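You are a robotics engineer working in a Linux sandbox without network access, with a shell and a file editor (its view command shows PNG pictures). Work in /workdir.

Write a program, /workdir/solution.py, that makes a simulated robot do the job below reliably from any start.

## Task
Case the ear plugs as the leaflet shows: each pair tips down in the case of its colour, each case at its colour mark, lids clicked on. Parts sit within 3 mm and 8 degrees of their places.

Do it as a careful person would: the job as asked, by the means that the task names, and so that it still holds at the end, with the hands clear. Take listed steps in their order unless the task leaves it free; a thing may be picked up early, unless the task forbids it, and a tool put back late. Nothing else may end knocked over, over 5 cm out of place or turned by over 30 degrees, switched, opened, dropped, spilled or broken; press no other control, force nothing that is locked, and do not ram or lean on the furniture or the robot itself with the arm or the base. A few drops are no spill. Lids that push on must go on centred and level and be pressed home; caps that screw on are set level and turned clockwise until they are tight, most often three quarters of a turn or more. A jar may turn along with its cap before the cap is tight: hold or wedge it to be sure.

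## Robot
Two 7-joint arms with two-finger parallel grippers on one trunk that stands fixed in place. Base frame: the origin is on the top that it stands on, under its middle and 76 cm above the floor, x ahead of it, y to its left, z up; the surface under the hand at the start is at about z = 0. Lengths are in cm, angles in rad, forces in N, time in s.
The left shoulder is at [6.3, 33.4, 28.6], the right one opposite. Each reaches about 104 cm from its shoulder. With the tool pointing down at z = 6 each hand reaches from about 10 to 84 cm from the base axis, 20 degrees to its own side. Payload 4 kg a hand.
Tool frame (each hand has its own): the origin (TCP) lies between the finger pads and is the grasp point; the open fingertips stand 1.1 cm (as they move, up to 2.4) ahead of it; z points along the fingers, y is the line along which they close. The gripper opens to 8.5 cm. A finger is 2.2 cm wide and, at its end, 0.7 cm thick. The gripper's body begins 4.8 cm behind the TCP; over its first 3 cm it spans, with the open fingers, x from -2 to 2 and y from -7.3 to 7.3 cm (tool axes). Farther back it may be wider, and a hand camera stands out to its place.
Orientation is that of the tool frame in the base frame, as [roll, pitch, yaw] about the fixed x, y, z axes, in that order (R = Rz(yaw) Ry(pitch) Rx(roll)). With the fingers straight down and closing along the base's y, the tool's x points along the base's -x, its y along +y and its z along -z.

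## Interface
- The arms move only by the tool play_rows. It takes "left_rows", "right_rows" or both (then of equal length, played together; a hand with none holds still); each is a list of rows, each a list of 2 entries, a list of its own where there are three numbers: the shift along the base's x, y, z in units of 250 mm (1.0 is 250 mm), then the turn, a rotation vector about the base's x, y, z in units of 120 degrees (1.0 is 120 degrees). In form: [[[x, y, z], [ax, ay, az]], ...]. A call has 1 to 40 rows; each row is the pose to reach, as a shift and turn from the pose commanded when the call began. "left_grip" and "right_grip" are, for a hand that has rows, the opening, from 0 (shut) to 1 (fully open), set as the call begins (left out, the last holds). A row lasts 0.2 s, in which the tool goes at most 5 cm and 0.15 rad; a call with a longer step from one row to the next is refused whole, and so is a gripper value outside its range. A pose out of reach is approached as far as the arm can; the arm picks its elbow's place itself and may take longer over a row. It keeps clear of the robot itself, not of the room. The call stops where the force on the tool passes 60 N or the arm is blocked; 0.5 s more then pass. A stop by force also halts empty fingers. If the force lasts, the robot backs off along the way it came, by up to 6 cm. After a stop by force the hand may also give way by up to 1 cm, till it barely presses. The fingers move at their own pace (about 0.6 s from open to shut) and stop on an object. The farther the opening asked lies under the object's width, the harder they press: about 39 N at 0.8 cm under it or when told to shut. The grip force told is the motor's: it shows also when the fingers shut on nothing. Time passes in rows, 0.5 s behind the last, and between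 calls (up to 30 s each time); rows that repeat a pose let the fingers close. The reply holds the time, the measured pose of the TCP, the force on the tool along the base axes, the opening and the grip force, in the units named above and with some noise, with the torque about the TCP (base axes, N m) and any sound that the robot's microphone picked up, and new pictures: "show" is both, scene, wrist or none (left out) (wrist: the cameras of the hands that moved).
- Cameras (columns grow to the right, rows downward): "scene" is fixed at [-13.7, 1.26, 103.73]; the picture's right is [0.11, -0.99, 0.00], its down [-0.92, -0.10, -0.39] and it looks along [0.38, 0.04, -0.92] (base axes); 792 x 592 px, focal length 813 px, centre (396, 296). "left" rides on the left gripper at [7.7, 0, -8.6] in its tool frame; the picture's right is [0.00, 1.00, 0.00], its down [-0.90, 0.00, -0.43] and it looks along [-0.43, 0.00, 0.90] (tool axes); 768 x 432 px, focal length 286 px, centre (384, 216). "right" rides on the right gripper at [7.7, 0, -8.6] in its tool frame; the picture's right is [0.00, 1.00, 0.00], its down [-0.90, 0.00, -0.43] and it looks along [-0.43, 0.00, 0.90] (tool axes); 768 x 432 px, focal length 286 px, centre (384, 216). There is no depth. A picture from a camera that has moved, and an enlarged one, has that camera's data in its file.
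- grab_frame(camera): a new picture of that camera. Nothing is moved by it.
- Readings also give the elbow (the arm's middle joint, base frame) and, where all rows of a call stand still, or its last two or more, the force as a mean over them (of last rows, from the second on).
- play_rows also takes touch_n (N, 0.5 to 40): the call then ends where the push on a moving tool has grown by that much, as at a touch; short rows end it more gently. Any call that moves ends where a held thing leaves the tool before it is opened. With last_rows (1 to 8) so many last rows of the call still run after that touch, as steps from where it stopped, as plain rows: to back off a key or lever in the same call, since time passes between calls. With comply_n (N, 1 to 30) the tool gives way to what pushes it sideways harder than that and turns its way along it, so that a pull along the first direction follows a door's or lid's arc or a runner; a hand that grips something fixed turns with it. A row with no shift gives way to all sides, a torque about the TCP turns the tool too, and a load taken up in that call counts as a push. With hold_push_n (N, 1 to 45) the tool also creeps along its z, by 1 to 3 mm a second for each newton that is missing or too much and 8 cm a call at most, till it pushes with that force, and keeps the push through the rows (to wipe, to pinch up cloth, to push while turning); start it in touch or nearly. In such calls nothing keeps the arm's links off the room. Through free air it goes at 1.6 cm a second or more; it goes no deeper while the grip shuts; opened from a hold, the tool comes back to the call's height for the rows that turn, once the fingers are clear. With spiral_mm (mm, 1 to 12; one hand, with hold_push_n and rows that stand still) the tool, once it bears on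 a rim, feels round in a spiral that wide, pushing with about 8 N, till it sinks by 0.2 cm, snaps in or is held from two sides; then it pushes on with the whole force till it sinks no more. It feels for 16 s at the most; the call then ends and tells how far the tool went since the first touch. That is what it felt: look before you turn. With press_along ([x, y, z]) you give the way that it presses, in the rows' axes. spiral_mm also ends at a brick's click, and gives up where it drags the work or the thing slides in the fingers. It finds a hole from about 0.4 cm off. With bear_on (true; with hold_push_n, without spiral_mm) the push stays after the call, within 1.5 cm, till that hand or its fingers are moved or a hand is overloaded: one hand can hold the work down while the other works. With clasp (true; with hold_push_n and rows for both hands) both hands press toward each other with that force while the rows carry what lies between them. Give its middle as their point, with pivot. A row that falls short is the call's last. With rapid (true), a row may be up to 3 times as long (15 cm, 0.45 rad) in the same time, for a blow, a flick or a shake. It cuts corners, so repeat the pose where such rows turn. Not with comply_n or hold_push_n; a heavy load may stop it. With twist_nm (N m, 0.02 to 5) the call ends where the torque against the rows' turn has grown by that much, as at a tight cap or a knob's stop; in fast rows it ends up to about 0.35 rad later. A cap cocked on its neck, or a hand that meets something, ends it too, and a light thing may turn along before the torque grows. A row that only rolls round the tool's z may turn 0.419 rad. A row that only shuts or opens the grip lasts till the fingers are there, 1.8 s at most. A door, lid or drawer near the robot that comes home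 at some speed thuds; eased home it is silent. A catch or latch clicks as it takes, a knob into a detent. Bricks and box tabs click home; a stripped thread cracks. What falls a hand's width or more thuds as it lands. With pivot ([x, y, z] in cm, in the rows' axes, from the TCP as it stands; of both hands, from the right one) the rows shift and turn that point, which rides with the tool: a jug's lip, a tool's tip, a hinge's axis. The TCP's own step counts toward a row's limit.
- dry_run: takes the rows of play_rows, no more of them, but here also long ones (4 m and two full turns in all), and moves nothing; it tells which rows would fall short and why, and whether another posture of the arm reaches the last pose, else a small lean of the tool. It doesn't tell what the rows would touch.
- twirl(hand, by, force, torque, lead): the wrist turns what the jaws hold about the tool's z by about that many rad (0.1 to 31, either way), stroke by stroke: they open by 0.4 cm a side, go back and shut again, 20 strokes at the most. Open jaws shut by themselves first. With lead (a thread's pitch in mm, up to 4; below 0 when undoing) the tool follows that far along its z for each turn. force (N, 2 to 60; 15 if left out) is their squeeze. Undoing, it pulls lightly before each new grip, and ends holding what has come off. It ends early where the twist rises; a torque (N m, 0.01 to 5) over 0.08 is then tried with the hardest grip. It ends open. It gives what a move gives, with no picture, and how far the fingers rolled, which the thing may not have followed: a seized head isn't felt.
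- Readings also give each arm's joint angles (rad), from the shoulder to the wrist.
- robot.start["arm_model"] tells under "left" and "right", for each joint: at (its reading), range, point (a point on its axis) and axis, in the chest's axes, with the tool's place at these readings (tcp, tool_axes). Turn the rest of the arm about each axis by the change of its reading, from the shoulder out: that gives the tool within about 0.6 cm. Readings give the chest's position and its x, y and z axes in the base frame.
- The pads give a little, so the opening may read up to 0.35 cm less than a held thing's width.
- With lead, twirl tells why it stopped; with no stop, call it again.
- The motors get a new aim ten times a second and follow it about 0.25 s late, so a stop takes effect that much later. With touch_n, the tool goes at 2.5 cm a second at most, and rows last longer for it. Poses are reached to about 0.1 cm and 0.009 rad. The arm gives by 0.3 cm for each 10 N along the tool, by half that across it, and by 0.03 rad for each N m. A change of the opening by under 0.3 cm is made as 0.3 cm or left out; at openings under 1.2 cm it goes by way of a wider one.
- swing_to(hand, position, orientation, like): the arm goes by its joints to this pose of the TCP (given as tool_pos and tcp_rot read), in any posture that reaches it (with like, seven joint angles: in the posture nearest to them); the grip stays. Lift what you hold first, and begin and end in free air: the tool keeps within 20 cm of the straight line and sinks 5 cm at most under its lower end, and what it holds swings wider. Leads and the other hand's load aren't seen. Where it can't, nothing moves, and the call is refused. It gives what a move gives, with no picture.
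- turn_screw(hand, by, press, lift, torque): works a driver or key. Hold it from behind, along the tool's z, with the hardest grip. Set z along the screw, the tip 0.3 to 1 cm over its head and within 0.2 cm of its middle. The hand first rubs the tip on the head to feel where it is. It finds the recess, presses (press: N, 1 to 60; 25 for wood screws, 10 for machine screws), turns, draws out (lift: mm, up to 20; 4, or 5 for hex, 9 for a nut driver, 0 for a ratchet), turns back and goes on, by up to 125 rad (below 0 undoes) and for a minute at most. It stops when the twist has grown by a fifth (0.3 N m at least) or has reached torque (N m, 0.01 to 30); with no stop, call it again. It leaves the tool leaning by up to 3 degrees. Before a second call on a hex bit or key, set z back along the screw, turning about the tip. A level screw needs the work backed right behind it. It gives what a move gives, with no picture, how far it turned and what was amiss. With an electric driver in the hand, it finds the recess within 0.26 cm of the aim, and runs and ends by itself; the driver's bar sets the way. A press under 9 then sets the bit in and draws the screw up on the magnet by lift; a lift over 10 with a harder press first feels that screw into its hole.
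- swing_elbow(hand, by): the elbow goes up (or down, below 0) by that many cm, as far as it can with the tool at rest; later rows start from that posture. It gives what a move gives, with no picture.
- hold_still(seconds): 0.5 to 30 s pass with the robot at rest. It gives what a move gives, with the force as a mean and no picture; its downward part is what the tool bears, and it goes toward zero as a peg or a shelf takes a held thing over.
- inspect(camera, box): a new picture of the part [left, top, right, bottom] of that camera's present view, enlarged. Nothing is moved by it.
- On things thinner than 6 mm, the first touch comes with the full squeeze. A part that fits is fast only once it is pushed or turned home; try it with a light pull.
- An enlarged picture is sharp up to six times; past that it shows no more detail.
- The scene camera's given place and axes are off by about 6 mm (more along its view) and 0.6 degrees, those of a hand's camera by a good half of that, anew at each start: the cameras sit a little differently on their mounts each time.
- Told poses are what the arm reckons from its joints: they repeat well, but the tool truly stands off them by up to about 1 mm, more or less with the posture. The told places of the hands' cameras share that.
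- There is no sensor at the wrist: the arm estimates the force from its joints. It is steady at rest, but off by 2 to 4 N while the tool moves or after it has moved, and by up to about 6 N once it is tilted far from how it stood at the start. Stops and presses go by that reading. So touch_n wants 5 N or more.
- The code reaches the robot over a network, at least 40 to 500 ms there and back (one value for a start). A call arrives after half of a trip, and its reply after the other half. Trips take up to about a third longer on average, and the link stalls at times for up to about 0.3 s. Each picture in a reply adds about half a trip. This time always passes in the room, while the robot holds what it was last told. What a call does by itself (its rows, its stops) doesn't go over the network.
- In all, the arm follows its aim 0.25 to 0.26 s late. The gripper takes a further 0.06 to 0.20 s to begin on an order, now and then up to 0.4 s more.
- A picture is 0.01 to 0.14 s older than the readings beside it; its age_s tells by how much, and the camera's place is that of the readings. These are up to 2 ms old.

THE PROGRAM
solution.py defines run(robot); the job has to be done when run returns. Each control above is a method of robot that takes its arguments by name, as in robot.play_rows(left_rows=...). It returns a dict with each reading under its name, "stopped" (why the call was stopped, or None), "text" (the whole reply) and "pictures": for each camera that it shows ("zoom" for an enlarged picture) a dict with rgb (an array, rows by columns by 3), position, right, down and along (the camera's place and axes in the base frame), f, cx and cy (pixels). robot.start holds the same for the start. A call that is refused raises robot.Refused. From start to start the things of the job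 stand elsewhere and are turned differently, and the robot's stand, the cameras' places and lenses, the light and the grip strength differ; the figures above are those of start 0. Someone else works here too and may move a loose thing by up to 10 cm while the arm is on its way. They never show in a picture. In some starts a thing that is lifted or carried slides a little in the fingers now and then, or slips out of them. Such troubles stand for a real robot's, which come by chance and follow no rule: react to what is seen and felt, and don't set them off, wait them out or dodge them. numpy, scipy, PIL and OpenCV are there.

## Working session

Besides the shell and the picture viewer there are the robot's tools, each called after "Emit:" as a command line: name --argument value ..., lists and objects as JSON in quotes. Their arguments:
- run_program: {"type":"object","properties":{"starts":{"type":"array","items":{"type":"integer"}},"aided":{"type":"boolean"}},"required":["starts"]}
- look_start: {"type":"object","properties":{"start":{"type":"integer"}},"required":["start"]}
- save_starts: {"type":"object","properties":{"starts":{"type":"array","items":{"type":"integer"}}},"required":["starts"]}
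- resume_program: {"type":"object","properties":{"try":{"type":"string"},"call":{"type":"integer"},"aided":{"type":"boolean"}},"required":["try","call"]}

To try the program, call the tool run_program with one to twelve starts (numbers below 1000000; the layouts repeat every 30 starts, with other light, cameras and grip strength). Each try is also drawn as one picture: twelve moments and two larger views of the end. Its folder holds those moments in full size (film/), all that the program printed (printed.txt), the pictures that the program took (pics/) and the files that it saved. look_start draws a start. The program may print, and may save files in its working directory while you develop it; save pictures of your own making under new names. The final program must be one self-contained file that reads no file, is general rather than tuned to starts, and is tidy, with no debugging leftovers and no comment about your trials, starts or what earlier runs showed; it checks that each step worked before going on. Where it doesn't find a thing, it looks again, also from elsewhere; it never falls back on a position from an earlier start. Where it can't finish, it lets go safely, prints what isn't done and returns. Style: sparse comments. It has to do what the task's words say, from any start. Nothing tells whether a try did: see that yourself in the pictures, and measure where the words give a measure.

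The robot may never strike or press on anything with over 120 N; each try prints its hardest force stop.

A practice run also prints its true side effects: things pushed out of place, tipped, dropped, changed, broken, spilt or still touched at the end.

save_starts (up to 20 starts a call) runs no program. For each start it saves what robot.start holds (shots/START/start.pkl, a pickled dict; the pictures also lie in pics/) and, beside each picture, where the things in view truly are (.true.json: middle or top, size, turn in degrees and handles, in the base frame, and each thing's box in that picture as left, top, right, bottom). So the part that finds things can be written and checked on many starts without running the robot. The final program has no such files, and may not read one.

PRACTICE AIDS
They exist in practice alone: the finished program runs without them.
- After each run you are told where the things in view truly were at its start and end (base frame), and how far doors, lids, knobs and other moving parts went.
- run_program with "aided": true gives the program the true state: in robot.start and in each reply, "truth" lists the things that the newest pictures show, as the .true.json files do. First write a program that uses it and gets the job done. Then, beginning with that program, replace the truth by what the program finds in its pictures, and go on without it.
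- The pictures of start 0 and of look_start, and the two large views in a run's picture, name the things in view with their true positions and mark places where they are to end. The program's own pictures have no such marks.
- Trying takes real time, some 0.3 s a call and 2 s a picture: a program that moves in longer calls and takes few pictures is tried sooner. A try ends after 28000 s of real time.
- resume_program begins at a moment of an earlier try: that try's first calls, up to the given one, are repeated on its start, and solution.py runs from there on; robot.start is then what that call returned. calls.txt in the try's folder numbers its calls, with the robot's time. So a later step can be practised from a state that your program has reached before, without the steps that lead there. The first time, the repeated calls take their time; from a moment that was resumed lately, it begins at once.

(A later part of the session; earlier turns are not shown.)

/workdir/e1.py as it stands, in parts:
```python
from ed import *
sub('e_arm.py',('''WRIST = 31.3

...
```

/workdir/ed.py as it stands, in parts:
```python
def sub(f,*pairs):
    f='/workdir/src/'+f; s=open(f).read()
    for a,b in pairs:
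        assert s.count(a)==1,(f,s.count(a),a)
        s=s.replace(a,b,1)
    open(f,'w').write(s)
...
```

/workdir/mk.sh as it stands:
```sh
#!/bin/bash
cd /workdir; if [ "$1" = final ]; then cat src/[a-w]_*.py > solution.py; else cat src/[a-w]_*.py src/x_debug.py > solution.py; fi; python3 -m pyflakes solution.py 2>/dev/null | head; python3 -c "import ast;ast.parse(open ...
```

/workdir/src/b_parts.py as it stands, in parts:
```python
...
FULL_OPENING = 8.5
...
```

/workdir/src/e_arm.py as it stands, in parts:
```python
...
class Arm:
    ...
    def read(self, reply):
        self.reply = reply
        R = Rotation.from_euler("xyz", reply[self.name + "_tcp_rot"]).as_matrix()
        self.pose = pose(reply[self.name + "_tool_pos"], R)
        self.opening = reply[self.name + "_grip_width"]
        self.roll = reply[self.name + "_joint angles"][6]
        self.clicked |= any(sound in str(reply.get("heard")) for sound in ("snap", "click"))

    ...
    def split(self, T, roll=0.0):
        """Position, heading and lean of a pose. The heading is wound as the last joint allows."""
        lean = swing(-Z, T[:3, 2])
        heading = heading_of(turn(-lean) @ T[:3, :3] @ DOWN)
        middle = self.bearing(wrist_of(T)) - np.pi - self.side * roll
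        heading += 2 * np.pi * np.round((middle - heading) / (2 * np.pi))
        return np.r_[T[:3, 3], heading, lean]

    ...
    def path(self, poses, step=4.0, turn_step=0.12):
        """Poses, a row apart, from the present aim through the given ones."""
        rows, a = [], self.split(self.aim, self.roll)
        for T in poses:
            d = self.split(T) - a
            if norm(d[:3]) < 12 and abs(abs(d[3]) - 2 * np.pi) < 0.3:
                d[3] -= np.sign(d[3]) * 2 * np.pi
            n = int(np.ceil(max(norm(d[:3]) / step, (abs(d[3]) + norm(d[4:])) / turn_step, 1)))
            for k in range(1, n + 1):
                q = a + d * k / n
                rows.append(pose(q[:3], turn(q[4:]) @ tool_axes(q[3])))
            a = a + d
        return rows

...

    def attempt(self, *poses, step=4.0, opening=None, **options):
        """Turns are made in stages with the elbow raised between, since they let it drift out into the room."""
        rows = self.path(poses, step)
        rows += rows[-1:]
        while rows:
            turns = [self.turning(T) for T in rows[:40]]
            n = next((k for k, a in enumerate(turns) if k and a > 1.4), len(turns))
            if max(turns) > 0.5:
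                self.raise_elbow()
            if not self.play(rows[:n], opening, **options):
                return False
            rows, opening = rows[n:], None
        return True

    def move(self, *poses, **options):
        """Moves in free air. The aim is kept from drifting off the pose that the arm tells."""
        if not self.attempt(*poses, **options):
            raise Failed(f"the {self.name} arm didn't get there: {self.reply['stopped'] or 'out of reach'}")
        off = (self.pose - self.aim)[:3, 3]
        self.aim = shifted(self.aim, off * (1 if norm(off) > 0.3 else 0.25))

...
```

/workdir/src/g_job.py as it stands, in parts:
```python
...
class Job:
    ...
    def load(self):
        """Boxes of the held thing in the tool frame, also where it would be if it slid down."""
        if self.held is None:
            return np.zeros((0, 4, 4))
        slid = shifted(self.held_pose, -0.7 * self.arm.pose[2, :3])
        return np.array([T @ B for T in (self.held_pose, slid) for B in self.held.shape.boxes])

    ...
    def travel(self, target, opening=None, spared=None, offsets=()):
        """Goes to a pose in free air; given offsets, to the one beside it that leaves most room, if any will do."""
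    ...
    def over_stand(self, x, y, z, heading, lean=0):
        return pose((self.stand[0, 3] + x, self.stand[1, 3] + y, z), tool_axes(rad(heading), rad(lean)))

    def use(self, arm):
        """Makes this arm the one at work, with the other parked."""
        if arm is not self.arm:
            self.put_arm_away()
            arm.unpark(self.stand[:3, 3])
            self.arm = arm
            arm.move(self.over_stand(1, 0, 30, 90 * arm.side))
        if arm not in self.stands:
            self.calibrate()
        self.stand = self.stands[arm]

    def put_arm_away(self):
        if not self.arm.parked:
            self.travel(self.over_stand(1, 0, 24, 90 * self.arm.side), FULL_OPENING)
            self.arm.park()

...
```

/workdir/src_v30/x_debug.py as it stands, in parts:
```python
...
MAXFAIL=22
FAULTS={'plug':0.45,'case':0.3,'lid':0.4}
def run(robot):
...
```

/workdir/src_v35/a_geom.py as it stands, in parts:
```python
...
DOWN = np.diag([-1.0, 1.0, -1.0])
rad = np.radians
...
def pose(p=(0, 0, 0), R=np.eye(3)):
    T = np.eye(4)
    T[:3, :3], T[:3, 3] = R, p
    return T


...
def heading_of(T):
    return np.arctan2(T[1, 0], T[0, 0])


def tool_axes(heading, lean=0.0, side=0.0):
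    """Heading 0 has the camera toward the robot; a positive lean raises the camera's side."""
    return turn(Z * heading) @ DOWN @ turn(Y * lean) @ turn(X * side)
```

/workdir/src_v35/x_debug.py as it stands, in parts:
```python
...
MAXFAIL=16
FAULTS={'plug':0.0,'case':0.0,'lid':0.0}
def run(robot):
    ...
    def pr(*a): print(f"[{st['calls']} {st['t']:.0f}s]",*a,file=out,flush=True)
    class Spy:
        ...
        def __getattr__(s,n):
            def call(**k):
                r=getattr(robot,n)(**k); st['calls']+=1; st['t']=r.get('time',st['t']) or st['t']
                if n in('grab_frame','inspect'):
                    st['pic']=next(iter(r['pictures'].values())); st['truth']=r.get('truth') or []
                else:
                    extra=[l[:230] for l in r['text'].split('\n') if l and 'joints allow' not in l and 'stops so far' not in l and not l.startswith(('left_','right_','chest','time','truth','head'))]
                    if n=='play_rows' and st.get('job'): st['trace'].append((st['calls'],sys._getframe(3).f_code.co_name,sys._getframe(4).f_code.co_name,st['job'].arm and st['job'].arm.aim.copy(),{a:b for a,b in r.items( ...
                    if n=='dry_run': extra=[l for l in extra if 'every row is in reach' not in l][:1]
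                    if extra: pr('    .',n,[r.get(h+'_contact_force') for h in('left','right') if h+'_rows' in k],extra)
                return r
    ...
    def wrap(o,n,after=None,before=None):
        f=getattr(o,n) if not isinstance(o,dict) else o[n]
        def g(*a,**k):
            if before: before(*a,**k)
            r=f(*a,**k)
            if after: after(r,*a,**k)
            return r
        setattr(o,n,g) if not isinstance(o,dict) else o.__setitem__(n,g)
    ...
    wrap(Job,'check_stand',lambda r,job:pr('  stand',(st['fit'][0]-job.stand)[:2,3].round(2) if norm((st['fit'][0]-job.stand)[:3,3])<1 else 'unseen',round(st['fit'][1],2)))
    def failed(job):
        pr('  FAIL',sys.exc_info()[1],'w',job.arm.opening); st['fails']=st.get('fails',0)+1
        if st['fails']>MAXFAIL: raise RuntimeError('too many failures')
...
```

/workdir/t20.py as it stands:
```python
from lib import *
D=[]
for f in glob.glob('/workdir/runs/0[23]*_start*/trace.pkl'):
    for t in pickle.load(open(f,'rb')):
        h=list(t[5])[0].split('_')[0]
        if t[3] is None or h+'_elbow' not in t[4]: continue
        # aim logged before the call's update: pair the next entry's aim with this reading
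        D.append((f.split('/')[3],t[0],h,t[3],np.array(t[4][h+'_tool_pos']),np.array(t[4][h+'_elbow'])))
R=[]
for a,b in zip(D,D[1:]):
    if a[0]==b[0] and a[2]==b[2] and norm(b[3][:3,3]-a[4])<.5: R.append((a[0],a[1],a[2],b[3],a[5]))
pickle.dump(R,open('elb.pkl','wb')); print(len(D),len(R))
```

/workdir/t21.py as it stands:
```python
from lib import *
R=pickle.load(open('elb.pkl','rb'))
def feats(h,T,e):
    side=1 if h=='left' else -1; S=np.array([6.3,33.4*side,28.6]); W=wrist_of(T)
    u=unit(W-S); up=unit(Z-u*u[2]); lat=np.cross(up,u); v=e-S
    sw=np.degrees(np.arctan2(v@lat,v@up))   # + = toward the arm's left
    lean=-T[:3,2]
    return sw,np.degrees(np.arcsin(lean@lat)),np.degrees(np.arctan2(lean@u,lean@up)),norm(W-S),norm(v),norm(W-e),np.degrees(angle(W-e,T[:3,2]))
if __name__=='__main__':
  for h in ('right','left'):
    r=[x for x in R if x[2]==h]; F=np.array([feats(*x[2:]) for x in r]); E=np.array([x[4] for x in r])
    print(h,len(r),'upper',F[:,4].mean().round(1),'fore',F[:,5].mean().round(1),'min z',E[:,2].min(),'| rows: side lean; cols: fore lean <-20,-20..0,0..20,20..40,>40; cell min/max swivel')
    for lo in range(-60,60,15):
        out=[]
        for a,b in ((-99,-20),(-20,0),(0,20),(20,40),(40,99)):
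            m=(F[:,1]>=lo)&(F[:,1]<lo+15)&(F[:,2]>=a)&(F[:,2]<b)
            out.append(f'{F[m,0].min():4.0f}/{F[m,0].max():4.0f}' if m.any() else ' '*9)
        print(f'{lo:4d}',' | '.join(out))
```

Emit:
run_program --starts '[38,19,21,22]' --aided true

```text
start 38: the program ran to its end; ended at 657 s after 613 calls; force stops 0; side effects: none; picture: runs/042_start38/film.png
truly, at the start (base frame, cm): sample case middle [21.3, 22.4, 2.1], turned -105.0 degrees; sample ear plug middle [22.9, -37.6, 2.4], turned -108.0 degrees; sample ear plug middle [35.0, -20.6, 2.4], turned 0.0 degrees; sample case middle [34.7, 14.5, 2.1], turned -98.0 degrees; sample ear plug middle [24.1, -24.0, 2.4], turned 99.0 degrees; sample ear plug middle [35.0, -40.9, 1.5], turned -44.0 degrees; sample case middle [31.2, 22.6, 2.1], turned 48.0 degrees; sample ear plug middle [24.8, -42.2, 0.6], turned 170.0 degrees; sample ear plug middle [32.7, -28.2, 2.6], turned -90.0 degrees; sample case middle [24.5, 13.2, 2.1], turned 75.0 degrees; sample ear plug middle [24.3, -28.6, 2.4], turned 83.0 degrees; sample ear plug middle [29.3, -37.3, 2.4], turned -133.0 degrees; sample case lid middle [41.5, 9.7, 2.1], turned 122.0 degrees; sample case lid middle [40.3, -0.6, 2.1], turned -96.0 degrees; sample case lid middle [40.3, -9.4, 2.1], turned -87.0 degrees; sample case lid middle [40.3, -18.2, 2.1], turned -92.0 degrees
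truly, at the end (base frame, cm): sample case middle [30.6, 4.3, 3.5], turned -90.0 degrees; sample case middle [30.5, -1.9, 3.5], turned -90.0 degrees; sample ear plug middle [30.5, -3.1, 4.4], turned 104.0 degrees; sample case middle [30.5, -8.1, 3.5], turned 90.0 degrees; sample ear plug middle [30.5, -9.3, 4.4], turned 20.0 degrees; sample ear plug middle [30.5, -6.9, 4.4], turned -97.0 degrees; sample case middle [30.5, -14.3, 3.5], turned 90.0 degrees; sample ear plug middle [30.5, -13.1, 4.4], turned 90.0 degrees; sample ear plug middle [30.5, -15.4, 4.4], turned -136.0 degrees; sample case lid middle [30.5, -14.3, 5.3], turned 90.0 degrees; sample case lid middle [30.6, 4.3, 5.3], turned -90.0 degrees; sample case lid middle [30.5, -8.1, 5.3], turned -90.0 degrees; sample case lid middle [30.5, -1.9, 5.3], turned -90.0 degrees; table tripod middle [30.1, -62.8, 18.2], turned -90.0 degrees
purple plug: the left arm didn't get there: stopped in row 4 (left hand): the held thing left the tool; the commanded pose is now the measured one
Stopped: the left arm didn't get there: out of reach.
All done.

start 19: the program ran to its end; ended at 729 s after 600 calls; force stops 0; side effects: none; picture: runs/042_start19/film.png
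truly, at the start (base frame, cm): sample case middle [23.6, 30.4, 2.0], turned -147.0 degrees; sample ear plug middle [17.7, -34.7, 2.4], turned -138.0 degrees; sample ear plug middle [31.7, -24.5, 2.4], turned 90.0 degrees; sample case middle [29.7, 14.5, 2.1], turned -98.0 degrees; sample ear plug middle [14.7, -20.6, 1.5], turned 112.0 degrees; sample ear plug middle [25.7, -37.4, 2.4], turned 46.0 degrees; sample case middle [32.0, 21.7, 2.1], turned -14.0 degrees; sample ear plug middle [20.0, -40.6, 1.5], turned 146.0 degrees; sample ear plug middle [30.5, -29.9, 2.4], turned -153.0 degrees; sample case middle [23.2, 16.7, 2.1], turned -23.0 degrees; sample ear plug middle [23.6, -27.9, 2.4], turned -164.0 degrees; sample ear plug middle [27.7, -32.4, 2.6], turned -90.0 degrees; sample case lid middle [36.7, 10.1, 2.1], turned 51.0 degrees; sample case lid middle [34.1, -1.0, 2.1], turned -123.0 degrees; sample case lid middle [36.8, -9.3, 2.1], turned 84.0 degrees; sample case lid middle [36.1, -16.5, 2.1], turned 142.0 degrees
truly, at the end (base frame, cm): sample case middle [25.5, 4.3, 3.5], turned 90.0 degrees; sample ear plug middle [25.5, 3.1, 4.4], turned 132.0 degrees; sample ear plug middle [25.5, 5.4, 4.4], turned 93.0 degrees; sample case middle [25.6, -2.0, 3.5], turned -90.0 degrees; sample ear plug middle [25.6, -0.8, 4.4], turned 106.0 degrees; sample ear plug middle [25.6, -3.1, 4.4], turned 162.0 degrees; sample case middle [25.6, -8.2, 3.5], turned -90.0 degrees; sample ear plug middle [25.6, -9.3, 4.4], turned 137.0 degrees; sample ear plug middle [25.6, -7.0, 4.4], turned -75.0 degrees; sample case middle [25.6, -14.4, 3.5], turned -90.0 degrees; sample ear plug middle [25.5, -13.2, 4.4], turned 106.0 degrees; sample ear plug middle [25.6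, -15.5, 4.4], turned -92.0 degrees; sample case lid middle [25.6, -14.4, 5.3], turned 90.0 degrees; sample case lid middle [25.5, 4.3, 5.3], turned -90.0 degrees; sample case lid middle [25.6, -2.0, 5.3], turned 90.0 degrees; sample case lid middle [25.6, -8.2, 5.3], turned 90.0 degrees
All done.

start 21: the program ran to its end; ended at 924 s after 592 calls; force stops 0; side effects: none; picture: runs/042_start21/film.png
truly, at the start (base frame, cm): sample case middle [14.9, 22.7, 1.9], turned 173.0 degrees; sample ear plug middle [16.3, -33.8, 2.4], turned -176.0 degrees; sample ear plug middle [27.7, -24.0, 2.6], turned -90.0 degrees; sample case middle [26.9, 15.9, 2.1], turned 24.0 degrees; sample ear plug middle [17.0, -23.3, 2.4], turned 156.0 degrees; sample ear plug middle [32.7, -35.5, 2.4], turned 82.0 degrees; sample case middle [26.3, 23.9, 2.1], turned -28.0 degrees; sample ear plug middle [25.0, -38.9, 2.4], turned 0.0 degrees; sample ear plug middle [31.2, -30.7, 2.4], turned -5.0 degrees; sample case middle [14.1, 11.2, 1.8], turned -22.0 degrees; sample ear plug middle [14.8, -26.3, 1.5], turned -14.0 degrees; sample ear plug middle [27.7, -32.4, 2.6], turned -90.0 degrees; sample case lid middle [34.3, 6.5, 2.1], turned 45.0 degrees; sample case lid middle [35.3, -0.6, 2.1], turned -96.0 degrees; sample case lid middle [35.9, -8.7, 2.1], turned -28.0 degrees; sample case lid middle [37.1, -19.3, 2.1], turned 129.0 degrees
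truly, at the end (base frame, cm): sample case middle [25.5, 4.2, 3.5], turned -90.0 degrees; sample ear plug middle [25.5, 5.4, 4.4], turned -103.0 degrees; sample ear plug middle [25.5, 3.1, 4.4], turned -94.0 degrees; sample case middle [25.5, -1.9, 3.5], turned 90.0 degrees; sample ear plug middle [25.5, -0.7, 4.4], turned 165.0 degrees; sample ear plug middle [25.5, -3.0, 4.4], turned 72.0 degrees; sample case middle [25.5, -8.1, 3.5], turned -90.0 degrees; sample ear plug middle [25.5, -9.3, 4.4], turned 37.0 degrees; sample ear plug middle [25.6, -6.9, 4.4], turned 74.0 degrees; sample case middle [25.5, -14.4, 3.5], turned 90.0 degrees; sample ear plug middle [25.5, -13.2, 4.4], turned -76.0 degrees; sample ear plug middle [25.5, -15.5, 4.4], turned -82.0 degrees; sample case lid middle [25.5, 4.2, 5.3], turned 90.0 degrees; sample case lid middle [25.5, -1.9, 5.3], turned -90.0 degrees; sample case lid middle [25.5, -14.4, 5.3], turned -90.0 degrees; sample case lid middle [25.6, -8.1, 5.4], turned 90.0 degrees
All done.

start 22: the program ran to its end; ended at 841 s after 598 calls; force stops 0; side effects: none; picture: runs/042_start22/film.png
truly, at the start (base frame, cm): sample case middle [26.3, 28.5, 2.1], turned -84.0 degrees; sample ear plug middle [22.3, -26.9, 2.4], turned -139.0 degrees; sample ear plug middle [38.5, -18.8, 2.4], turned -44.0 degrees; sample case middle [34.7, 19.5, 2.1], turned -98.0 degrees; sample ear plug middle [23.5, -17.0, 2.4], turned -63.0 degrees; sample ear plug middle [34.7, -35.6, 1.5], turned -65.0 degrees; sample case middle [32.6, 29.1, 2.1], turned 21.0 degrees; sample ear plug middle [30.8, -29.7, 2.4], turned -78.0 degrees; sample ear plug middle [36.9, -22.8, 2.4], turned 8.0 degrees; sample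 case middle [21.1, 23.7, 2.1], turned 88.0 degrees; sample ear plug middle [21.9, -24.0, 2.4], turned 6.0 degrees; sample ear plug middle [38.7, -26.2, 2.4], turned -24.0 degrees; sample case lid middle [40.3, 13.2, 2.1], turned -86.0 degrees; sample case lid middle [40.3, 4.4, 2.1], turned -96.0 degrees; sample case lid middle [41.1, -5.6, 2.1], turned -64.0 degrees; sample case lid middle [43.5, -13.6, 2.1], turned 90.0 degrees
truly, at the end (base frame, cm): sample case middle [30.5, 9.3, 3.5], turned -90.0 degrees; sample ear plug middle [30.6, 8.1, 4.4], turned -138.0 degrees; sample ear plug middle [30.5, 10.4, 4.4], turned -44.0 degrees; sample case middle [30.5, 3.1, 3.5], turned -90.0 degrees; sample ear plug middle [30.5, 4.2, 4.4], turned -135.0 degrees; sample ear plug middle [30.5, 1.9, 4.4], turned -83.0 degrees; sample case middle [30.5, -3.1, 3.5], turned 90.0 degrees; sample ear plug middle [30.5, -4.3, 4.4], turned -76.0 degrees; sample ear plug middle [30.5, -2.0, 4.4], turned 12.0 degrees; sample case middle [30.5, -9.3, 3.5], turned 90.0 degrees; sample ear plug middle [30.5, -10.5, 4.4], turned 14.0 degrees; sample ear plug middle [30.5, -8.2, 4.4], turned -17.0 degrees; sample case lid middle [30.5, -3.1, 5.3], turned -90.0 degrees; sample case lid middle [30.5, 9.3, 5.3], turned -90.0 degrees; sample case lid middle [30.5, -9.3, 5.4], turned -90.0 degrees; sample case lid middle [30.5, 3.1, 5.3], turned 90.0 degrees
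All done.
```

```bash
cd /workdir; tail -14 runs/042_start38/out.txt | cut -c1-330; tail -8 runs/042_start38/calls.txt | cut -c1-260; python3 sm.py 042 | head -60
```

```text
  File "solution.py", line 1114, in put_arm_away
    self.arm.park()
    ~~~~~~~~~~~~~^^
  File "solution.py", line 828, in park
    self.move(shifted(self.aim, Z * max(0, 30 - self.aim[2, 3])),
    ~~~~~~~~~^^^^^^^^^^^^^^^^^^^^^^^^^^^^^^^^^^^^^^^^^^^^^^^^^^^^
              *self.arc(self.bearing(self.aim[:3, 3]), self.side * np.pi / 2))
              ^^^^^^^^^^^^^^^^^^^^^^^^^^^^^^^^^^^^^^^^^^^^^^^^^^^^^^^^^^^^^^^^
  File "solution.py", line 806, in move
    raise Failed(f"the {self.name} arm didn't get there: {self.reply['stopped'] or 'out of reach'}")
<run_path>.Failed: the left arm didn't get there: out of reach

[611 656s]   FAIL the left arm didn't get there: out of reach w 8.51
[613 657s] cpu 88
606 647.5 s play_rows
607 648.4 s play_rows
608 649.8 s play_rows
609 649.8 s dry_run
610 652.4 s play_rows
611 655.6 s play_rows
612 655.6 s dry_run
613 656.6 s play_rows
## 042_start19 [600 729s] cpu 63
 88 red case: plan left direct cost 6.4 open 4.7 at [23.6 30.3 1.9] head -148>-270 lean 36>20
## 042_start21 [592 924s] cpu 73
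 370 purple plug: held purple plug [17.8 -9.37 7.97] tilt 0 sc 0.81 | err [ 0.1 -0.17 -0.33] ttilt 1 dyaw 0.0 moved [ 0.01 -0. -0.37] w 0.53
## 042_start22 [598 841s] cpu 63
 76 red case: stand [ 0.05 -0.25] 0.8
## 042_start38 [613 657s] cpu 88
 346 purple plug: plan left ASIDE cost 2.6 open 2.7 at [ 24.9 -42.1 0.6] head -278>-360 lean 20>20
 361 purple plug: .  [[1.8, -3.2, -1.5]] ['stopped in row 4 (left hand): the held thing left the tool
 361 purple plug: FAIL the left arm didn't get there: stopped in row 4 (left hand): the held thing left the tool
 389 purple plug: plan left direct cost 4.2 open 2.0 at [ 26.3 -13.1 3.7] head -385>-270 lean 31>50
 473 red lid: . swing_elbow [] ['left hand out of reach, approached as far as the arm can: row 1']
 477 red lid: . swing_elbow [] ['left hand out of reach, approached as far as the arm can: row 1']
 611 white lid: .  [[1.5, -2.0, -2.4]] ['left hand out of reach, approached as far as the arm can: row 13 (row 13: joint 6, 7 at its end (1 is at the shoulder); short by 0.6 cm and 0.035
 611 white lid: Traceback (most recent call last):
        File "solution.py", line 1687, in traced
          try: work(job)
               ~~~~^^^^^
        File "solution.py", line 1630, in g
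          r=f(*a,**k)
        File "solution.py", line 1582, in work
          self.put_arm_away()
          ~~~~~~~~~~~~~~~~~^^
        File "solution.py", line 1114, in put_arm_away
          self.arm.park()
          ~~~~~~~~~~~~~^^
        File "solution.py", line 828, in park
          self.move(shifted(self.aim, Z * max(0, 30 - self.aim[2, 3])),
          ~~~~~~~~~^^^^^^^^^^^^^^^^^^^^^^^^^^^^^^^^^^^^^^^^^^^^^^^^^^^^
                    *self.arc(self.bearing(self.aim[:3, 3]), self.side * np.pi / 2))
                    ^^^^^^^^^^^^^^^^^^^^^^^^^^^^^^^^^^^^^^^^^^^^^^^^^^^^^^^^^^^^^^^^
        File "solution.py", line 806, in move
          raise Failed(f"the {self.name} arm didn't get there: {self.reply['stopped'] or 'out of reach'}")
      <run_path>.Failed: the left arm didn't get there: out of reach
 611 white lid: FAIL the left arm didn't get there: out of reach w 8.51
```

```bash
cd /workdir; sed -i 's#runs/0\[23\]\*_start#runs/04[02]*_start#' t20.py; python3 t20.py; python3 t21.py
```

```text
1984 1965
right 572 upper 42.1 fore 31.2 min z 42.69 | rows: side lean; cols: fore lean <-20,-20..0,0..20,20..40,>40; cell min/max swivel
 -60           |           |           |           |          
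 -45           |           |           |   -7/  11 |          
 -30           |           |  -29/ -11 |  -36/   8 |          
 -15           |  -24/  -5 |  -23/  25 |  -11/  21 |   -3/  -3
   0           |           |  -27/  23 |  -13/  22 |   -5/  -2
  15           |           |   16/  16 |           |          
  30           |           |           |           |          
  45           |           |           |           |          
left 1393 upper 42.2 fore 31.2 min z 38.89 | rows: side lean; cols: fore lean <-20,-20..0,0..20,20..40,>40; cell min/max swivel
 -60           |           |  -10/  -0 |           |          
 -45           |  -25/ -25 |    9/  12 |           |          
 -30           |    2/   8 |    7/  11 |  -22/ -13 |  -32/ -21
 -15           |  -16/  18 |  -35/  35 |  -30/  30 |  -61/  24
   0           |  -36/  34 |  -90/  37 |  -31/  19 |   -2/   7
  15   -4/  -4 |   -0/  28 |   -4/  32 |   -1/  33 |   13/  21
  30   -3/  -2 |           |   29/  32 |   15/  29 |          
  45           |           |           |           |          
```

```bash
cd /workdir; grep -n "^\[4[67][0-9] \|^\[61[01] \|^\[60[0-9] " runs/042_start38/out.txt | cut -c1-420; cat > t25.py <<'E'
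from t21 import *
R=[r for r in R if r[0]==sys.argv[1]]
lo,hi=map(int,sys.argv[2:4])
for r in R:
    if lo<=r[1]<=hi:
        f=feats(*r[2:]); T=r[3]
        print(r[1],r[2],T[:3,3].round(1),'head',round(np.degrees(heading_of(T[:3,:3]@DOWN))),'elb',r[4].round(0),'sw %.0f side %.0f fore %.0f str %.0f bend %.0f'%(f[0],f[1],f[2],f[3],f[6]))
E
python3 t25.py 042_start38 440 613 | awk 'NR%3==0 || $1>595 || ($1>460 && $1<482)'
```

```text
117:[461 496s]   held white plug [ 22.85 -15.43   8.04] tilt 0 sc 0.51 | err [ 0.05  0.07 -0.26] ttilt 1 dyaw 0.0 moved [ 0.02 -0.   -0.22] w 0.52
118:[462 496s]   stand [-0.03  0.02] 0.88
119:[465 501s]   lower short 0.00 off [ 0.   -0.02] stand [29.38 -4.94]
120:[465 501s]   home True 0.00 off [ 0.   -0.02]
121:[468 504s]   sits True [ 0.02 -0.05] white plug [ 30.56 -15.39   4.4 ] tilt 0 sc 0.93 | err [0.06 0.11 0.  ] ttilt 0 dyaw 0.0
122:[468 504s] == red lid
123:[469 504s]     . dry_run [None] ['left hand would fall short: row 3, 4 (row 3: joint 6, 7 at its end (1 is at the shoulder); short by 4.7 cm and 0.698 rad; another posture of the arm reaches the last pose)']
124:[470 504s]     . dry_run [None] ['left hand would fall short: row 2, 3, 4 (row 2: joint 7 at its end (1 is at the shoulder); short by 0.3 cm and 0.14 rad; another posture of the arm reaches the last pose)']
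125:[473 508s]     . swing_elbow [] ['left hand out of reach, approached as far as the arm can: row 1']
126:[477 511s]     . swing_elbow [] ['left hand out of reach, approached as far as the arm can: row 1']
171:[601 638s]   lower short 0.09 off [ 0.02 -0.01] stand [29.36 -4.94]
172:[601 638s]   home True 0.09 off [ 0.02 -0.01]
173:[605 644s]     . play_rows [[0.6, -1.4, 1.0]] ["stopped in row 12 (left hand): the force on the tool changed by as much as was asked; the commanded pose now lies on the row's line, as far along as the tool got"]
174:[605 644s]   press 32 from z 8.90
175:[606 648s]     . play_rows [[0.0, -0.5, 2.6]] ['heard: snap', "stopped in row 12 (left hand): the force on the tool changed by as much as was asked; the commanded pose now lies on the row's line, as far along as the tool got"]
176:[608 650s]   pressed True -0.09
177:[611 656s]     . play_rows [[1.5, -2.0, -2.4]] ['left hand out of reach, approached as far as the arm can: row 13 (row 13: joint 6, 7 at its end (1 is at the shoulder); short by 0.6 cm and 0.035 rad)']
178:[611 656s] Traceback (most recent call last):
199:[611 656s]   FAIL the left arm didn't get there: out of reach w 8.51
442 left [ 30.6 -13.1  11.9] head 90 elb [ 9.  3. 58.] sw -29 side -0 fore 16 str 54 bend 61
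454 left [ 29.4 -36.8   8.1] head 93 elb [12. -5. 44.] sw -36 side 3 fore -1 str 69 bend 71
457 left [ 29.4 -36.9   8.7] head 93 elb [13. -5. 45.] sw -34 side 3 fore -1 str 70 bend 72
463 left [ 30.5 -15.   11.2] head 90 elb [10.  5. 60.] sw -24 side 5 fore 7 str 51 bend 49
464 left [ 30.5 -15.    8.7] head 90 elb [11.  5. 59.] sw -23 side 5 fore 4 str 51 bend 46
465 left [ 30.5 -15.    7.7] head 90 elb [11.  4. 59.] sw -23 side 5 fore 3 str 50 bend 44
466 left [ 30.5 -15.    7.7] head 90 elb [11.  4. 59.] sw -23 side 5 fore 3 str 50 bend 44
467 left [ 30.5 -15.   11.7] head 90 elb [10.  6. 60.] sw -24 side 5 fore 7 str 51 bend 50
472 left [30.4 -7.6 12.3] head 156 elb [ 4.  2. 57.] sw -43 side 1 fore 16 str 49 bend 63
474 left [30.4 -5.  12.5] head -180 elb [-1. -7. 39.] sw -90 side 0 fore 19 str 48 bend 99
478 left [ 29.4 -10.5   9.7] head 96 elb [-2. -7. 41.] sw -81 side 0 fore 14 str 51 bend 90
479 left [ 29.4 -11.    9.5] head 90 elb [-2. -7. 41.] sw -80 side 0 fore 14 str 51 bend 89
486 left [27.6  6.1 14.4] head 90 elb [14. 27. 70.] sw -0 side 14 fore 17 str 31 bend 27
498 left [40.8  2.9 10.8] head 83 elb [19. 13. 63.] sw -15 side -0 fore 16 str 48 bend 49
504 left [40.4 -0.6  3.8] head 84 elb [22.  8. 58.] sw -16 side -0 fore 8 str 49 bend 41
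509 left [22.9  4.3 10.5] head 90 elb [ 9. 16. 67.] sw -12 side -0 fore 22 str 36 bend 36
514 left [30.5  4.3  6.9] head 90 elb [15. 12. 64.] sw -14 side -0 fore 14 str 39 bend 34
517 left [30.6  4.3 10.4] head 90 elb [13. 14. 65.] sw -14 side 0 fore 19 str 40 bend 40
520 left [30.6  4.4  8.8] head 90 elb [14. 13. 65.] sw -15 side 0 fore 17 str 40 bend 38
529 left [ 40.4 -18.2   7.3] head 88 elb [19.  0. 52.] sw -23 side -0 fore 9 str 63 bend 65
534 left [ 40.4 -18.2   3.8] head 88 elb [20. -0. 50.] sw -23 side -0 fore 6 str 62 bend 61
541 left [30.5 -1.8 10.5] head 90 elb [12. 10. 64.] sw -17 side -0 fore 17 str 45 bend 45
544 left [30.5 -1.9  7. ] head 90 elb [13.  8. 62.] sw -17 side -0 fore 13 str 44 bend 40
547 left [30.6 -1.8  8.9] head 90 elb [12.  9. 63.] sw -18 side 0 fore 15 str 44 bend 43
550 left [30.6 -1.8 11.8] head 90 elb [11. 11. 64.] sw -18 side 0 fore 19 str 45 bend 48
561 left [40.4 -9.3  6.8] head 93 elb [18.  3. 56.] sw -24 side -0 fore 10 str 55 bend 55
564 left [40.4 -9.3  7.3] head 93 elb [18.  4. 56.] sw -23 side -0 fore 10 str 56 bend 56
571 left [30.5 -8.1  7.9] head 90 elb [12.  6. 60.] sw -21 side -0 fore 12 str 49 bend 48
574 left [30.5 -8.1 10.8] head 90 elb [11.  7. 61.] sw -21 side -0 fore 16 str 50 bend 52
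577 left [30.5 -8.   8.8] head 90 elb [11.  6. 60.] sw -22 side 0 fore 13 str 49 bend 50
585 left [39.7 12.7 10.8] head 122 elb [17. 13. 64.] sw -24 side -0 fore 19 str 42 bend 46
591 left [41.6  9.7  3.8] head 122 elb [22.  9. 59.] sw -24 side -0 fore 9 str 43 bend 40
596 left [ 22.8 -14.2  10.5] head 90 elb [ 5.  5. 60.] sw -24 side -0 fore 15 str 52 bend 55
599 left [ 30.5 -14.2  10.4] head 90 elb [11.  3. 58.] sw -24 side -0 fore 14 str 55 bend 58
600 left [ 30.5 -14.2   7.9] head 90 elb [11.  2. 57.] sw -24 side -0 fore 11 str 54 bend 55
601 left [ 30.5 -14.2   6.8] head 90 elb [11.  2. 57.] sw -24 side -0 fore 10 str 54 bend 54
602 left [ 30.5 -14.2   6.8] head 90 elb [11.  2. 57.] sw -24 side -0 fore 10 str 54 bend 54
603 left [ 30.5 -14.2  10.8] head 90 elb [10.  4. 58.] sw -25 side -0 fore 14 str 55 bend 59
604 left [ 30.5 -14.2  10.4] head 90 elb [10.  3. 58.] sw -25 side -0 fore 14 str 55 bend 58
605 left [ 30.5 -14.2   8.9] head 90 elb [11.  3. 57.] sw -25 side 0 fore 12 str 55 bend 57
606 left [ 30.5 -14.2   8.8] head 90 elb [11.  3. 57.] sw -25 side 0 fore 12 str 55 bend 57
607 left [ 30.5 -14.2   8.8] head 90 elb [11.  3. 57.] sw -25 side 0 fore 12 str 55 bend 57
608 left [ 30.5 -14.3  11.9] head 90 elb [10.  4. 59.] sw -25 side -0 fore 15 str 55 bend 61
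610 left [30.4 -4.9 24. ] head 90 elb [ 8. 14. 66.] sw -20 side -0 fore 31 str 53 bend 70
611 left [23.5  6.  48.6] head 159 elb [-4. 14. 65.] sw -61 side -1 fore 58 str 61 bend 117
```

```bash
cd /workdir; python3 t25.py 042_start38 340 442; cat > solution.py <<'E'
def run(robot):
    r=robot.hold_still(seconds=0.5)
    print(r['left_joint angles'], r['left_elbow'], r['left_tool_pos'], r['left_tcp_rot'])
E
python3 - <<'E'
import pickle
s=pickle.load(open('shots/0/start.pkl','rb'))
for h in('left','right'):
    m=s['arm_model'][h]; print(h,m['range'],m['at'])
E
```

```text
340 left [30.6 -6.9  7.8] head 90 elb [28. 16. 60.] sw 22 side -0 fore 13 str 48 bend 48
341 left [30.6 -6.9  7.8] head 90 elb [28. 16. 60.] sw 22 side -0 fore 13 str 48 bend 48
342 left [30.6 -6.9 11.8] head 90 elb [27. 18. 62.] sw 22 side -0 fore 17 str 49 bend 53
349 left [ 25.3 -38.6   9.9] head 82 elb [26.  2. 48.] sw 33 side 9 fore -9 str 66 bend 53
351 left [ 24.8 -42.1   6.4] head 82 elb [25. -1. 44.] sw 34 side 8 fore -12 str 68 bend 55
354 left [ 24.8 -42.2   5.9] head 84 elb [25. -2. 44.] sw 34 side 8 fore -13 str 68 bend 55
355 left [ 24.9 -42.2   2.9] head 84 elb [25. -2. 42.] sw 33 side 8 fore -15 str 68 bend 52
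356 left [ 24.9 -42.2   2.9] head 84 elb [25. -2. 42.] sw 33 side 8 fore -15 str 68 bend 51
357 left [ 24.8 -42.2   6.4] head 84 elb [25. -1. 44.] sw 33 side 8 fore -12 str 68 bend 55
360 left [ 25.1 -16.    8.7] head 46 elb [29. 14. 58.] sw 24 side 14 fore 7 str 51 bend 42
361 left [25.3 -6.6  8.7] head 33 elb [31. 21. 60.] sw 27 side 15 fore 14 str 45 bend 42
362 left [25.3 -6.6  8.7] head 33 elb [31. 21. 60.] sw 27 side 15 fore 14 str 45 bend 42
364 left [25.3 -6.6 12. ] head 33 elb [30. 22. 62.] sw 27 side 15 fore 18 str 46 bend 46
367 left [26.4  9.1 18. ] head 90 elb [12. 37. 70.] sw 11 side 22 fore 25 str 29 bend 27
370 left [36.4  1.6 18. ] head 90 elb [23. 34. 67.] sw 18 side 21 fore 13 str 40 bend 31
373 left [26.4 -5.9 18. ] head 90 elb [19. 28. 68.] sw 13 side 15 fore 8 str 37 bend 23
376 left [ 36.4 -13.4  18. ] head 90 elb [26. 23. 64.] sw 17 side 16 fore 2 str 48 bend 33
379 left [ 26.4 -20.9  18. ] head 90 elb [21. 17. 64.] sw 13 side 11 fore -2 str 49 bend 30
382 left [ 36.4 -28.4  18. ] head 90 elb [27. 12. 58.] sw 17 side 13 fore -4 str 60 bend 44
385 left [ 26.4 -35.9  18. ] head 90 elb [21.  6. 57.] sw 15 side 8 fore -7 str 62 bend 45
392 left [ 26.4 -27.7  15.8] head 44 elb [18.  8. 60.] sw 12 side -7 fore -2 str 56 bend 44
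393 left [ 26.5 -19.4  13.6] head 2 elb [15.  9. 62.] sw 11 side -23 fore 3 str 51 bend 48
394 left [ 26.5 -14.8  12.4] head -28 elb [14.  8. 62.] sw 12 side -31 fore 6 str 48 bend 54
396 left [ 23.5 -12.9   9. ] head -28 elb [12.  7. 61.] sw 11 side -31 fore 5 str 45 bend 50
399 left [ 23.5 -12.9   8.5] head -27 elb [12.  6. 61.] sw 11 side -31 fore 5 str 45 bend 51
400 left [ 23.7 -12.4   5.5] head -27 elb [12.  4. 59.] sw 9 side -31 fore 1 str 45 bend 46
401 left [ 23.7 -12.4   5.5] head -27 elb [12.  4. 59.] sw 9 side -31 fore 1 str 45 bend 46
402 left [ 23.7 -12.4   9. ] head -27 elb [12.  7. 61.] sw 10 side -31 fore 5 str 45 bend 50
405 left [ 31.3 -11.1   9.6] head 11 elb [15. 12. 64.] sw 2 side -15 fore -10 str 39 bend 19
406 left [33.1 -9.9 10.2] head 37 elb [15. 13. 65.] sw -8 side 5 fore -19 str 35 bend 15
407 left [35.  -8.6 10.8] head 64 elb [24. 17. 63.] sw -4 side 29 fore -24 str 34 bend 36
408 left [36.1 -7.9 11.1] head 90 elb [28. 19. 61.] sw -2 side 42 fore -26 str 35 bend 46
411 left [30.5 -7.9 11.1] head 90 elb [26. 18. 62.] sw -2 side 39 fore -30 str 30 bend 47
412 left [30.6 -7.9  8.6] head 90 elb [28. 16. 60.] sw -3 side 39 fore -34 str 30 bend 50
413 left [30.6 -7.9  7.6] head 90 elb [29. 15. 59.] sw -3 side 39 fore -36 str 30 bend 52
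414 left [30.6 -7.9  7.6] head 90 elb [29. 15. 59.] sw -2 side 39 fore -36 str 30 bend 52
415 left [30.6 -7.9 11.6] head 90 elb [26. 18. 62.] sw -2 side 39 fore -29 str 30 bend 47
422 left [ 28.3 -14.3  11.9] head 90 elb [19. 16. 65.] sw 1 side 17 fore -12 str 40 bend 18
423 left [ 25.2 -22.9  12.3] head 90 elb [ 6.  2. 57.] sw -29 side 2 fore 9 str 58 bend 61
424 left [ 24.4 -25.1  12.4] head 90 elb [ 6. -1. 53.] sw -33 side -0 fore 14 str 63 bend 72
426 left [ 24.4 -28.5   8.9] head 90 elb [ 7. -4. 49.] sw -34 side -0 fore 10 str 66 bend 73
429 left [ 24.4 -28.6   8.4] head 91 elb [ 7. -4. 49.] sw -34 side -0 fore 10 str 65 bend 73
430 left [ 24.4 -28.6   5.4] head 91 elb [ 7. -4. 48.] sw -34 side -0 fore 7 str 65 bend 70
431 left [ 24.4 -28.6   5.4] head 91 elb [ 7. -4. 48.] sw -34 side -0 fore 7 str 65 bend 70
432 left [ 24.4 -28.6   8.9] head 91 elb [ 7. -4. 49.] sw -35 side -0 fore 10 str 66 bend 74
435 left [ 22.9 -13.1  11.3] head 90 elb [ 4.  5. 60.] sw -27 side -0 fore 16 str 51 bend 56
438 left [ 30.6 -13.1  11.4] head 90 elb [ 9.  3. 58.] sw -29 side -0 fore 15 str 54 bend 60
439 left [ 30.6 -13.1   8.9] head 90 elb [ 9.  2. 57.] sw -29 side -0 fore 12 str 54 bend 57
440 left [ 30.6 -13.1   7.9] head 90 elb [ 9.  2. 57.] sw -29 side -0 fore 11 str 53 bend 56
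441 left [ 30.6 -13.1   7.9] head 90 elb [ 9.  2. 57.] sw -29 side -0 fore 11 str 53 bend 56
442 left [ 30.6 -13.1  11.9] head 90 elb [ 9.  3. 58.] sw -29 side -0 fore 16 str 54 bend 61
left [[-3.05433, 3.05433], [-2.19911, 2.19911], [-3.05433, 3.05433], [0.03491, 2.53073], [-3.05433, 3.05433], [-2.04204, 2.04204], [-3.05433, 3.05433]] [0.59202, 0.38868, 1.2528, 1.56294, -0.37001, 1.45735, -2.46144]
right [[-3.05433, 3.05433], [-2.19911, 2.19911], [-3.05433, 3.05433], [0.03491, 2.53073], [-3.05433, 3.05433], [-2.04204, 2.04204], [-3.05433, 3.05433]] [0.7086, 0.34313, -0.08186, 1.53851, 0.02758, 1.26083, 2.34677]
```

Emit:
resume_program --try "042_start38" --call 467

```text
start 38: the program ran to its end; ended at 505 s after 1 calls; force stops 0; side effects: none; picture: runs/043_start38/film.png
truly, at the start (base frame, cm): sample case middle [21.3, 22.4, 2.1], turned -105.0 degrees; sample ear plug middle [22.9, -37.6, 2.4], turned -108.0 degrees; sample ear plug middle [35.0, -20.6, 2.4], turned 0.0 degrees; sample case middle [34.7, 14.5, 2.1], turned -98.0 degrees; sample ear plug middle [24.1, -24.0, 2.4], turned 99.0 degrees; sample ear plug middle [35.0, -40.9, 1.5], turned -44.0 degrees; sample case middle [31.2, 22.6, 2.1], turned 48.0 degrees; sample ear plug middle [24.8, -42.2, 0.6], turned 170.0 degrees; sample ear plug middle [32.7, -28.2, 2.6], turned -90.0 degrees; sample case middle [24.5, 13.2, 2.1], turned 75.0 degrees; sample ear plug middle [24.3, -28.6, 2.4], turned 83.0 degrees; sample ear plug middle [29.3, -37.3, 2.4], turned -133.0 degrees; sample case lid middle [41.5, 9.7, 2.1], turned 122.0 degrees; sample case lid middle [40.3, -0.6, 2.1], turned -96.0 degrees; sample case lid middle [40.3, -9.4, 2.1], turned -87.0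 degrees; sample case lid middle [40.3, -18.2, 2.1], turned -92.0 degrees
truly, at the end (base frame, cm): sample case middle [30.5, 4.2, 3.5], turned -90.0 degrees; sample case middle [30.5, -1.9, 3.5], turned -90.0 degrees; sample case middle [30.5, -8.1, 3.5], turned 90.0 degrees; sample case middle [30.5, -14.3, 3.5], turned 90.0 degrees; sample ear plug middle [30.5, -13.2, 4.4], turned 90.0 degrees; sample ear plug middle [30.5, -15.5, 4.4], turned -135.0 degrees; sample case lid middle [41.5, 9.7, 2.1], turned 122.0 degrees; sample case lid middle [40.3, -0.6, 2.1], turned -96.0 degrees; sample case lid middle [40.3, -9.4, 2.1], turned -87.0 degrees; sample case lid middle [40.3, -18.2, 2.1], turned -92.0 degrees; grey parts board middle [32.5, -5.0, 1.4], turned -90.0 degrees; sample stand middle [29.3, -5.0, 2.0], turned -90.0 degrees; sampler leaflet middle [56.0, 8.5, 13.3], turned -90.0 degrees; right mouse button middle [44.8, -45.4, 2.5], slid to -0.0 (shut 0.0, open 0.1); computer mouse middle [47.4, -45.1, 1.7], turned -141.0 degrees; mouse wheel middle [45.5, -46.6, 2.4], turned to -0.0 degrees (shut 0.0, open 360.0)
truly, parts that move: right mouse button slides from 0 (shut) to 1 (open) mm: -0 at the start, -0 to -0 on the way, -0 at the end; mouse wheel turns from 0 (shut) to 360 (open) degrees: -0 at the start, -0 to -0 on the way, -0 at the end
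[1.452, 0.703, 0.653, 1.649, 2.452, -0.866, -2.068] [9.89, 5.8, 60.39] [30.53, -15.03, 11.69] [-3.139, -0.178, -1.578]
```

```bash
cd /workdir; cat src/a_geom.py | sed -n 1,83p; cat src/[a-e]_*.py > solution.py; cat >> solution.py <<'E'

import pickle
def run(robot):
    class R:
        start=dict(robot.start); Refused=robot.Refused
        def __getattr__(s,n): return getattr(robot,n)
    R.start['pictures']=robot.grab_frame(camera='left')['pictures']
    R.start['arm_model']={'left':{'point':[0,[6.3,33.4,0]]}}
    arm=Arm(R(),'left')
    def show(s): print(s,arm.reply['time'],arm.reply['left_joint angles'],arm.reply['left_elbow'],arm.reply['left_tool_pos'],arm.reply['stopped'])
    show('start')
    for z,lean in ((24,0),(22,25)):
        arm.move(pose((26.4,-5,z),tool_axes(rad(90),rad(lean))),opening=8.5); show('at')
        for k in range(2 if lean==0 else 1):
            q=np.array(arm.reply['left_joint angles']); like=q*(1,1,1,1,1,-1,1)-np.pi*np.sign(q)*(0,0,0,0,1,0,1)
            try:
                arm.read(robot.swing_to(hand='left',position=arm.reply['left_tool_pos'],orientation=arm.reply['left_tcp_rot'],like=like.tolist()))
                show('swung'); print(arm.reply['text'][:300].split('\n')[0])
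            except robot.Refused as e: print('refused',e)
    arm.move(pose((30.4,-5,24),tool_axes(rad(90)))); show('up')
E
```

```text
"""Cases the ear plugs: cases into the stand, pairs of plugs into the cases, lids clicked on.

Lengths are in cm, angles in rad. Poses are 4 x 4 matrices in the base frame.
"""
import contextlib
import copy
import itertools
from dataclasses import dataclass
from functools import partial

import cv2
import numpy as np
from scipy.spatial.transform import Rotation

X, Y, Z = np.eye(3)
DOWN = np.diag([-1.0, 1.0, -1.0])
rad = np.radians


class Failed(Exception):
    """A step didn't work; it may be tried again."""


class Missing(Failed):
    """A part can't be found anywhere."""


# ---------------------------------------------------------------- geometry

def turn(vector):
    return cv2.Rodrigues(np.asarray(vector, float))[0]


def rotvec(R):
    return Rotation.from_matrix(R).as_rotvec()


def pose(p=(0, 0, 0), R=np.eye(3)):
    T = np.eye(4)
    T[:3, :3], T[:3, 3] = R, p
    return T


def shifted(T, by):
    return pose(T[:3, 3] + by, T[:3, :3])


def inv(T):
    return pose(-T[:3, :3].T @ T[:3, 3], T[:3, :3].T)


def apply(T, points):
    return np.asarray(points) @ T[:3, :3].T + T[:3, 3]


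def norm(v):
    return np.linalg.norm(v, axis=-1)


def unit(v):
    return v / (norm(v)[..., None] + 1e-12)


def swing(a, b):
    """Rotation vector of the least turn that takes direction a to direction b."""
    axis = np.cross(a, b)
    if norm(axis) < 1e-9:
        return np.zeros(3) if a @ b > 0 else np.pi * unit(np.cross(a, (0.6, 0.8, 0.01)))
    return unit(axis) * np.arctan2(norm(axis), a @ b)


def angle(a, b):
    return np.arctan2(norm(np.cross(a, b)), a @ b)


def heading_of(T):
    return np.arctan2(T[1, 0], T[0, 0])


def tool_axes(heading, lean=0.0, side=0.0):
    """Heading 0 has the camera toward the robot; a positive lean raises the camera's side."""
    return turn(Z * heading) @ DOWN @ turn(Y * lean) @ turn(X * side)
```

Emit:
resume_program --try "042_start38" --call 467

```text
start 38: the program ran to its end; ended at 548 s after 7 calls; force stops 0; side effects: none; picture: runs/044_start38/film.png
truly, at the start (base frame, cm): sample case middle [21.3, 22.4, 2.1], turned -105.0 degrees; sample ear plug middle [22.9, -37.6, 2.4], turned -108.0 degrees; sample ear plug middle [35.0, -20.6, 2.4], turned 0.0 degrees; sample case middle [34.7, 14.5, 2.1], turned -98.0 degrees; sample ear plug middle [24.1, -24.0, 2.4], turned 99.0 degrees; sample ear plug middle [35.0, -40.9, 1.5], turned -44.0 degrees; sample case middle [31.2, 22.6, 2.1], turned 48.0 degrees; sample ear plug middle [24.8, -42.2, 0.6], turned 170.0 degrees; sample ear plug middle [32.7, -28.2, 2.6], turned -90.0 degrees; sample case middle [24.5, 13.2, 2.1], turned 75.0 degrees; sample ear plug middle [24.3, -28.6, 2.4], turned 83.0 degrees; sample ear plug middle [29.3, -37.3, 2.4], turned -133.0 degrees; sample case lid middle [41.5, 9.7, 2.1], turned 122.0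 degrees; sample case lid middle [40.3, -0.6, 2.1], turned -96.0 degrees; sample case lid middle [40.3, -9.4, 2.1], turned -87.0 degrees; sample case lid middle [40.3, -18.2, 2.1], turned -92.0 degrees
truly, at the end (base frame, cm): sample case middle [30.5, 4.2, 3.5], turned -90.0 degrees; sample ear plug middle [30.5, 3.1, 4.4], turned -106.0 degrees; sample case middle [30.5, -1.9, 3.5], turned -90.0 degrees; sample ear plug middle [30.5, -3.0, 4.4], turned 104.0 degrees; sample ear plug middle [30.5, -0.7, 4.4], turned -65.0 degrees; sample case middle [30.5, -8.1, 3.5], turned 90.0 degrees; sample ear plug middle [30.6, -9.3, 4.4], turned 20.0 degrees; sample ear plug middle [30.5, -7.0, 4.4], turned -97.0 degrees; sample case middle [30.5, -14.3, 3.5], turned 90.0 degrees; sample ear plug middle [30.5, -13.2, 4.4], turned 90.0 degrees; sample ear plug middle [30.5, -15.5, 4.4], turned -135.0 degrees; sample case lid middle [41.5, 9.7, 2.1], turned 122.0 degrees; sample case lid middle [40.3, -0.6, 2.1], turned -96.0 degrees; sample case lid middle [40.3, -9.4, 2.1], turned -87.0 degrees; sample case lid middle [40.3, -18.2, 2.1], turned -92.0 degrees; sample stand middle [29.3, -5.0, 2.0], turned -90.0 degrees
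start 503.9 [1.452, 0.703, 0.654, 1.649, 2.452, -0.866, -2.068] [9.89, 5.8, 60.39] [30.53, -15.05, 11.73] None
at 505.7 [1.677, 0.44, 0.871, 1.665, 2.791, -1.204, -2.3] [4.8, 14.71, 66.5] [26.42, -4.98, 24.03] None
swung 516.2 [1.618, 0.415, 0.771, 1.663, -0.3, 1.189, 0.794] [5.92, 15.6, 66.9] [26.43, -4.99, 24.04] None
time: 516.2
swung 533.6 [1.642, 0.421, 0.808, 1.669, 2.822, -1.187, -2.33] [5.5, 15.41, 66.82] [26.47, -4.99, 24.01] None
time: 533.6
at 535.1 [1.428, 0.204, 0.642, 2.079, 2.459, -0.686, -1.895] [7.88, 24.28, 69.71] [26.45, -4.97, 22.04] None
swung 546.1 [1.335, 0.199, 0.532, 2.072, -0.641, 0.674, 1.201] [8.6, 24.71, 69.8] [26.5, -4.96, 21.99] None
time: 546.1
up 547.7 [1.447, 0.445, 0.667, 1.592, -0.284, 1.21, 0.845] [9.0, 14.79, 66.4] [30.43, -4.94, 24.04] None
```

```bash
cd /workdir; python3 - <<'E'
from ed import *
sub('e_arm.py',('''        self.roll = reply[self.name + "_joint angles"][6]
''','''        self.joints = np.array(reply[self.name + "_joint angles"])
'''),('self.split(self.aim, self.roll)','self.split(self.aim, self.joints[6])'),
('''    def attempt(self''','''    def unflip(self):
        """Swings the wrist over to its usual posture, the one in which it has the headings that split reckons with."""
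        if self.joints[5] < 0:
            like = self.joints * (1, 1, 1, 1, 1, -1, 1) - np.pi * np.sign(self.joints) * (0, 0, 0, 0, 1, 0, 1)
            with contextlib.suppress(self.robot.Refused):
                self.read(self.robot.swing_to(hand=self.name, position=self.reply[self.name + "_tool_pos"],
                                              orientation=self.reply[self.name + "_tcp_rot"], like=like.tolist()))
                self.aim = self.pose

    def attempt(self'''))
sub('g_job.py',('''            arm.move(self.over_stand(1, 0, 30, 90 * arm.side))
''','''            arm.move(self.over_stand(1, 0, 30, 90 * arm.side))
        self.ease_wrist()
'''),('''    def put_arm_away(self):
        if not self.arm.parked:
''','''    def ease_wrist(self):
        """A hand that leans far back can flip the wrist over; that is undone high over the stand."""
        arm = self.arm
        if arm.joints[5] < 0.2 or abs(arm.joints[4]) > 1.6:
            self.travel(self.over_stand(-3, 0, 24, 90 * arm.side, 25), FULL_OPENING)
            arm.unflip()

    def put_arm_away(self):
        if not self.arm.parked:
            self.ease_wrist()
'''))
sub('x_debug.py',("a.endswith(('tool_pos','elbow'))","a.endswith(('tool_pos','elbow','angles'))"),
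("    def failed(job):","    wrap(Arm,'unflip',before=lambda arm:pr('  FAIL? unflip',arm.name,arm.joints.round(2)),after=lambda r,arm:pr('  FAIL? unflipped',arm.joints.round(2)))\n    def failed(job):"),
("'plug':0.0","'plug':0.45"))
E
grep -n "\.roll" src/*.py; ./mk.sh; awk 'length>120' src/[a-w]_*.py
```

```text
src/c_vision.py:72:    edges = np.roll(uv, -1, 0) - uv
src/c_vision.py:78:    return points[k] + t * (np.roll(points, -1, 0)[k] - points[k]), unit(edges[k, ::-1]) * (outward, -outward)
1714 solution.py
```

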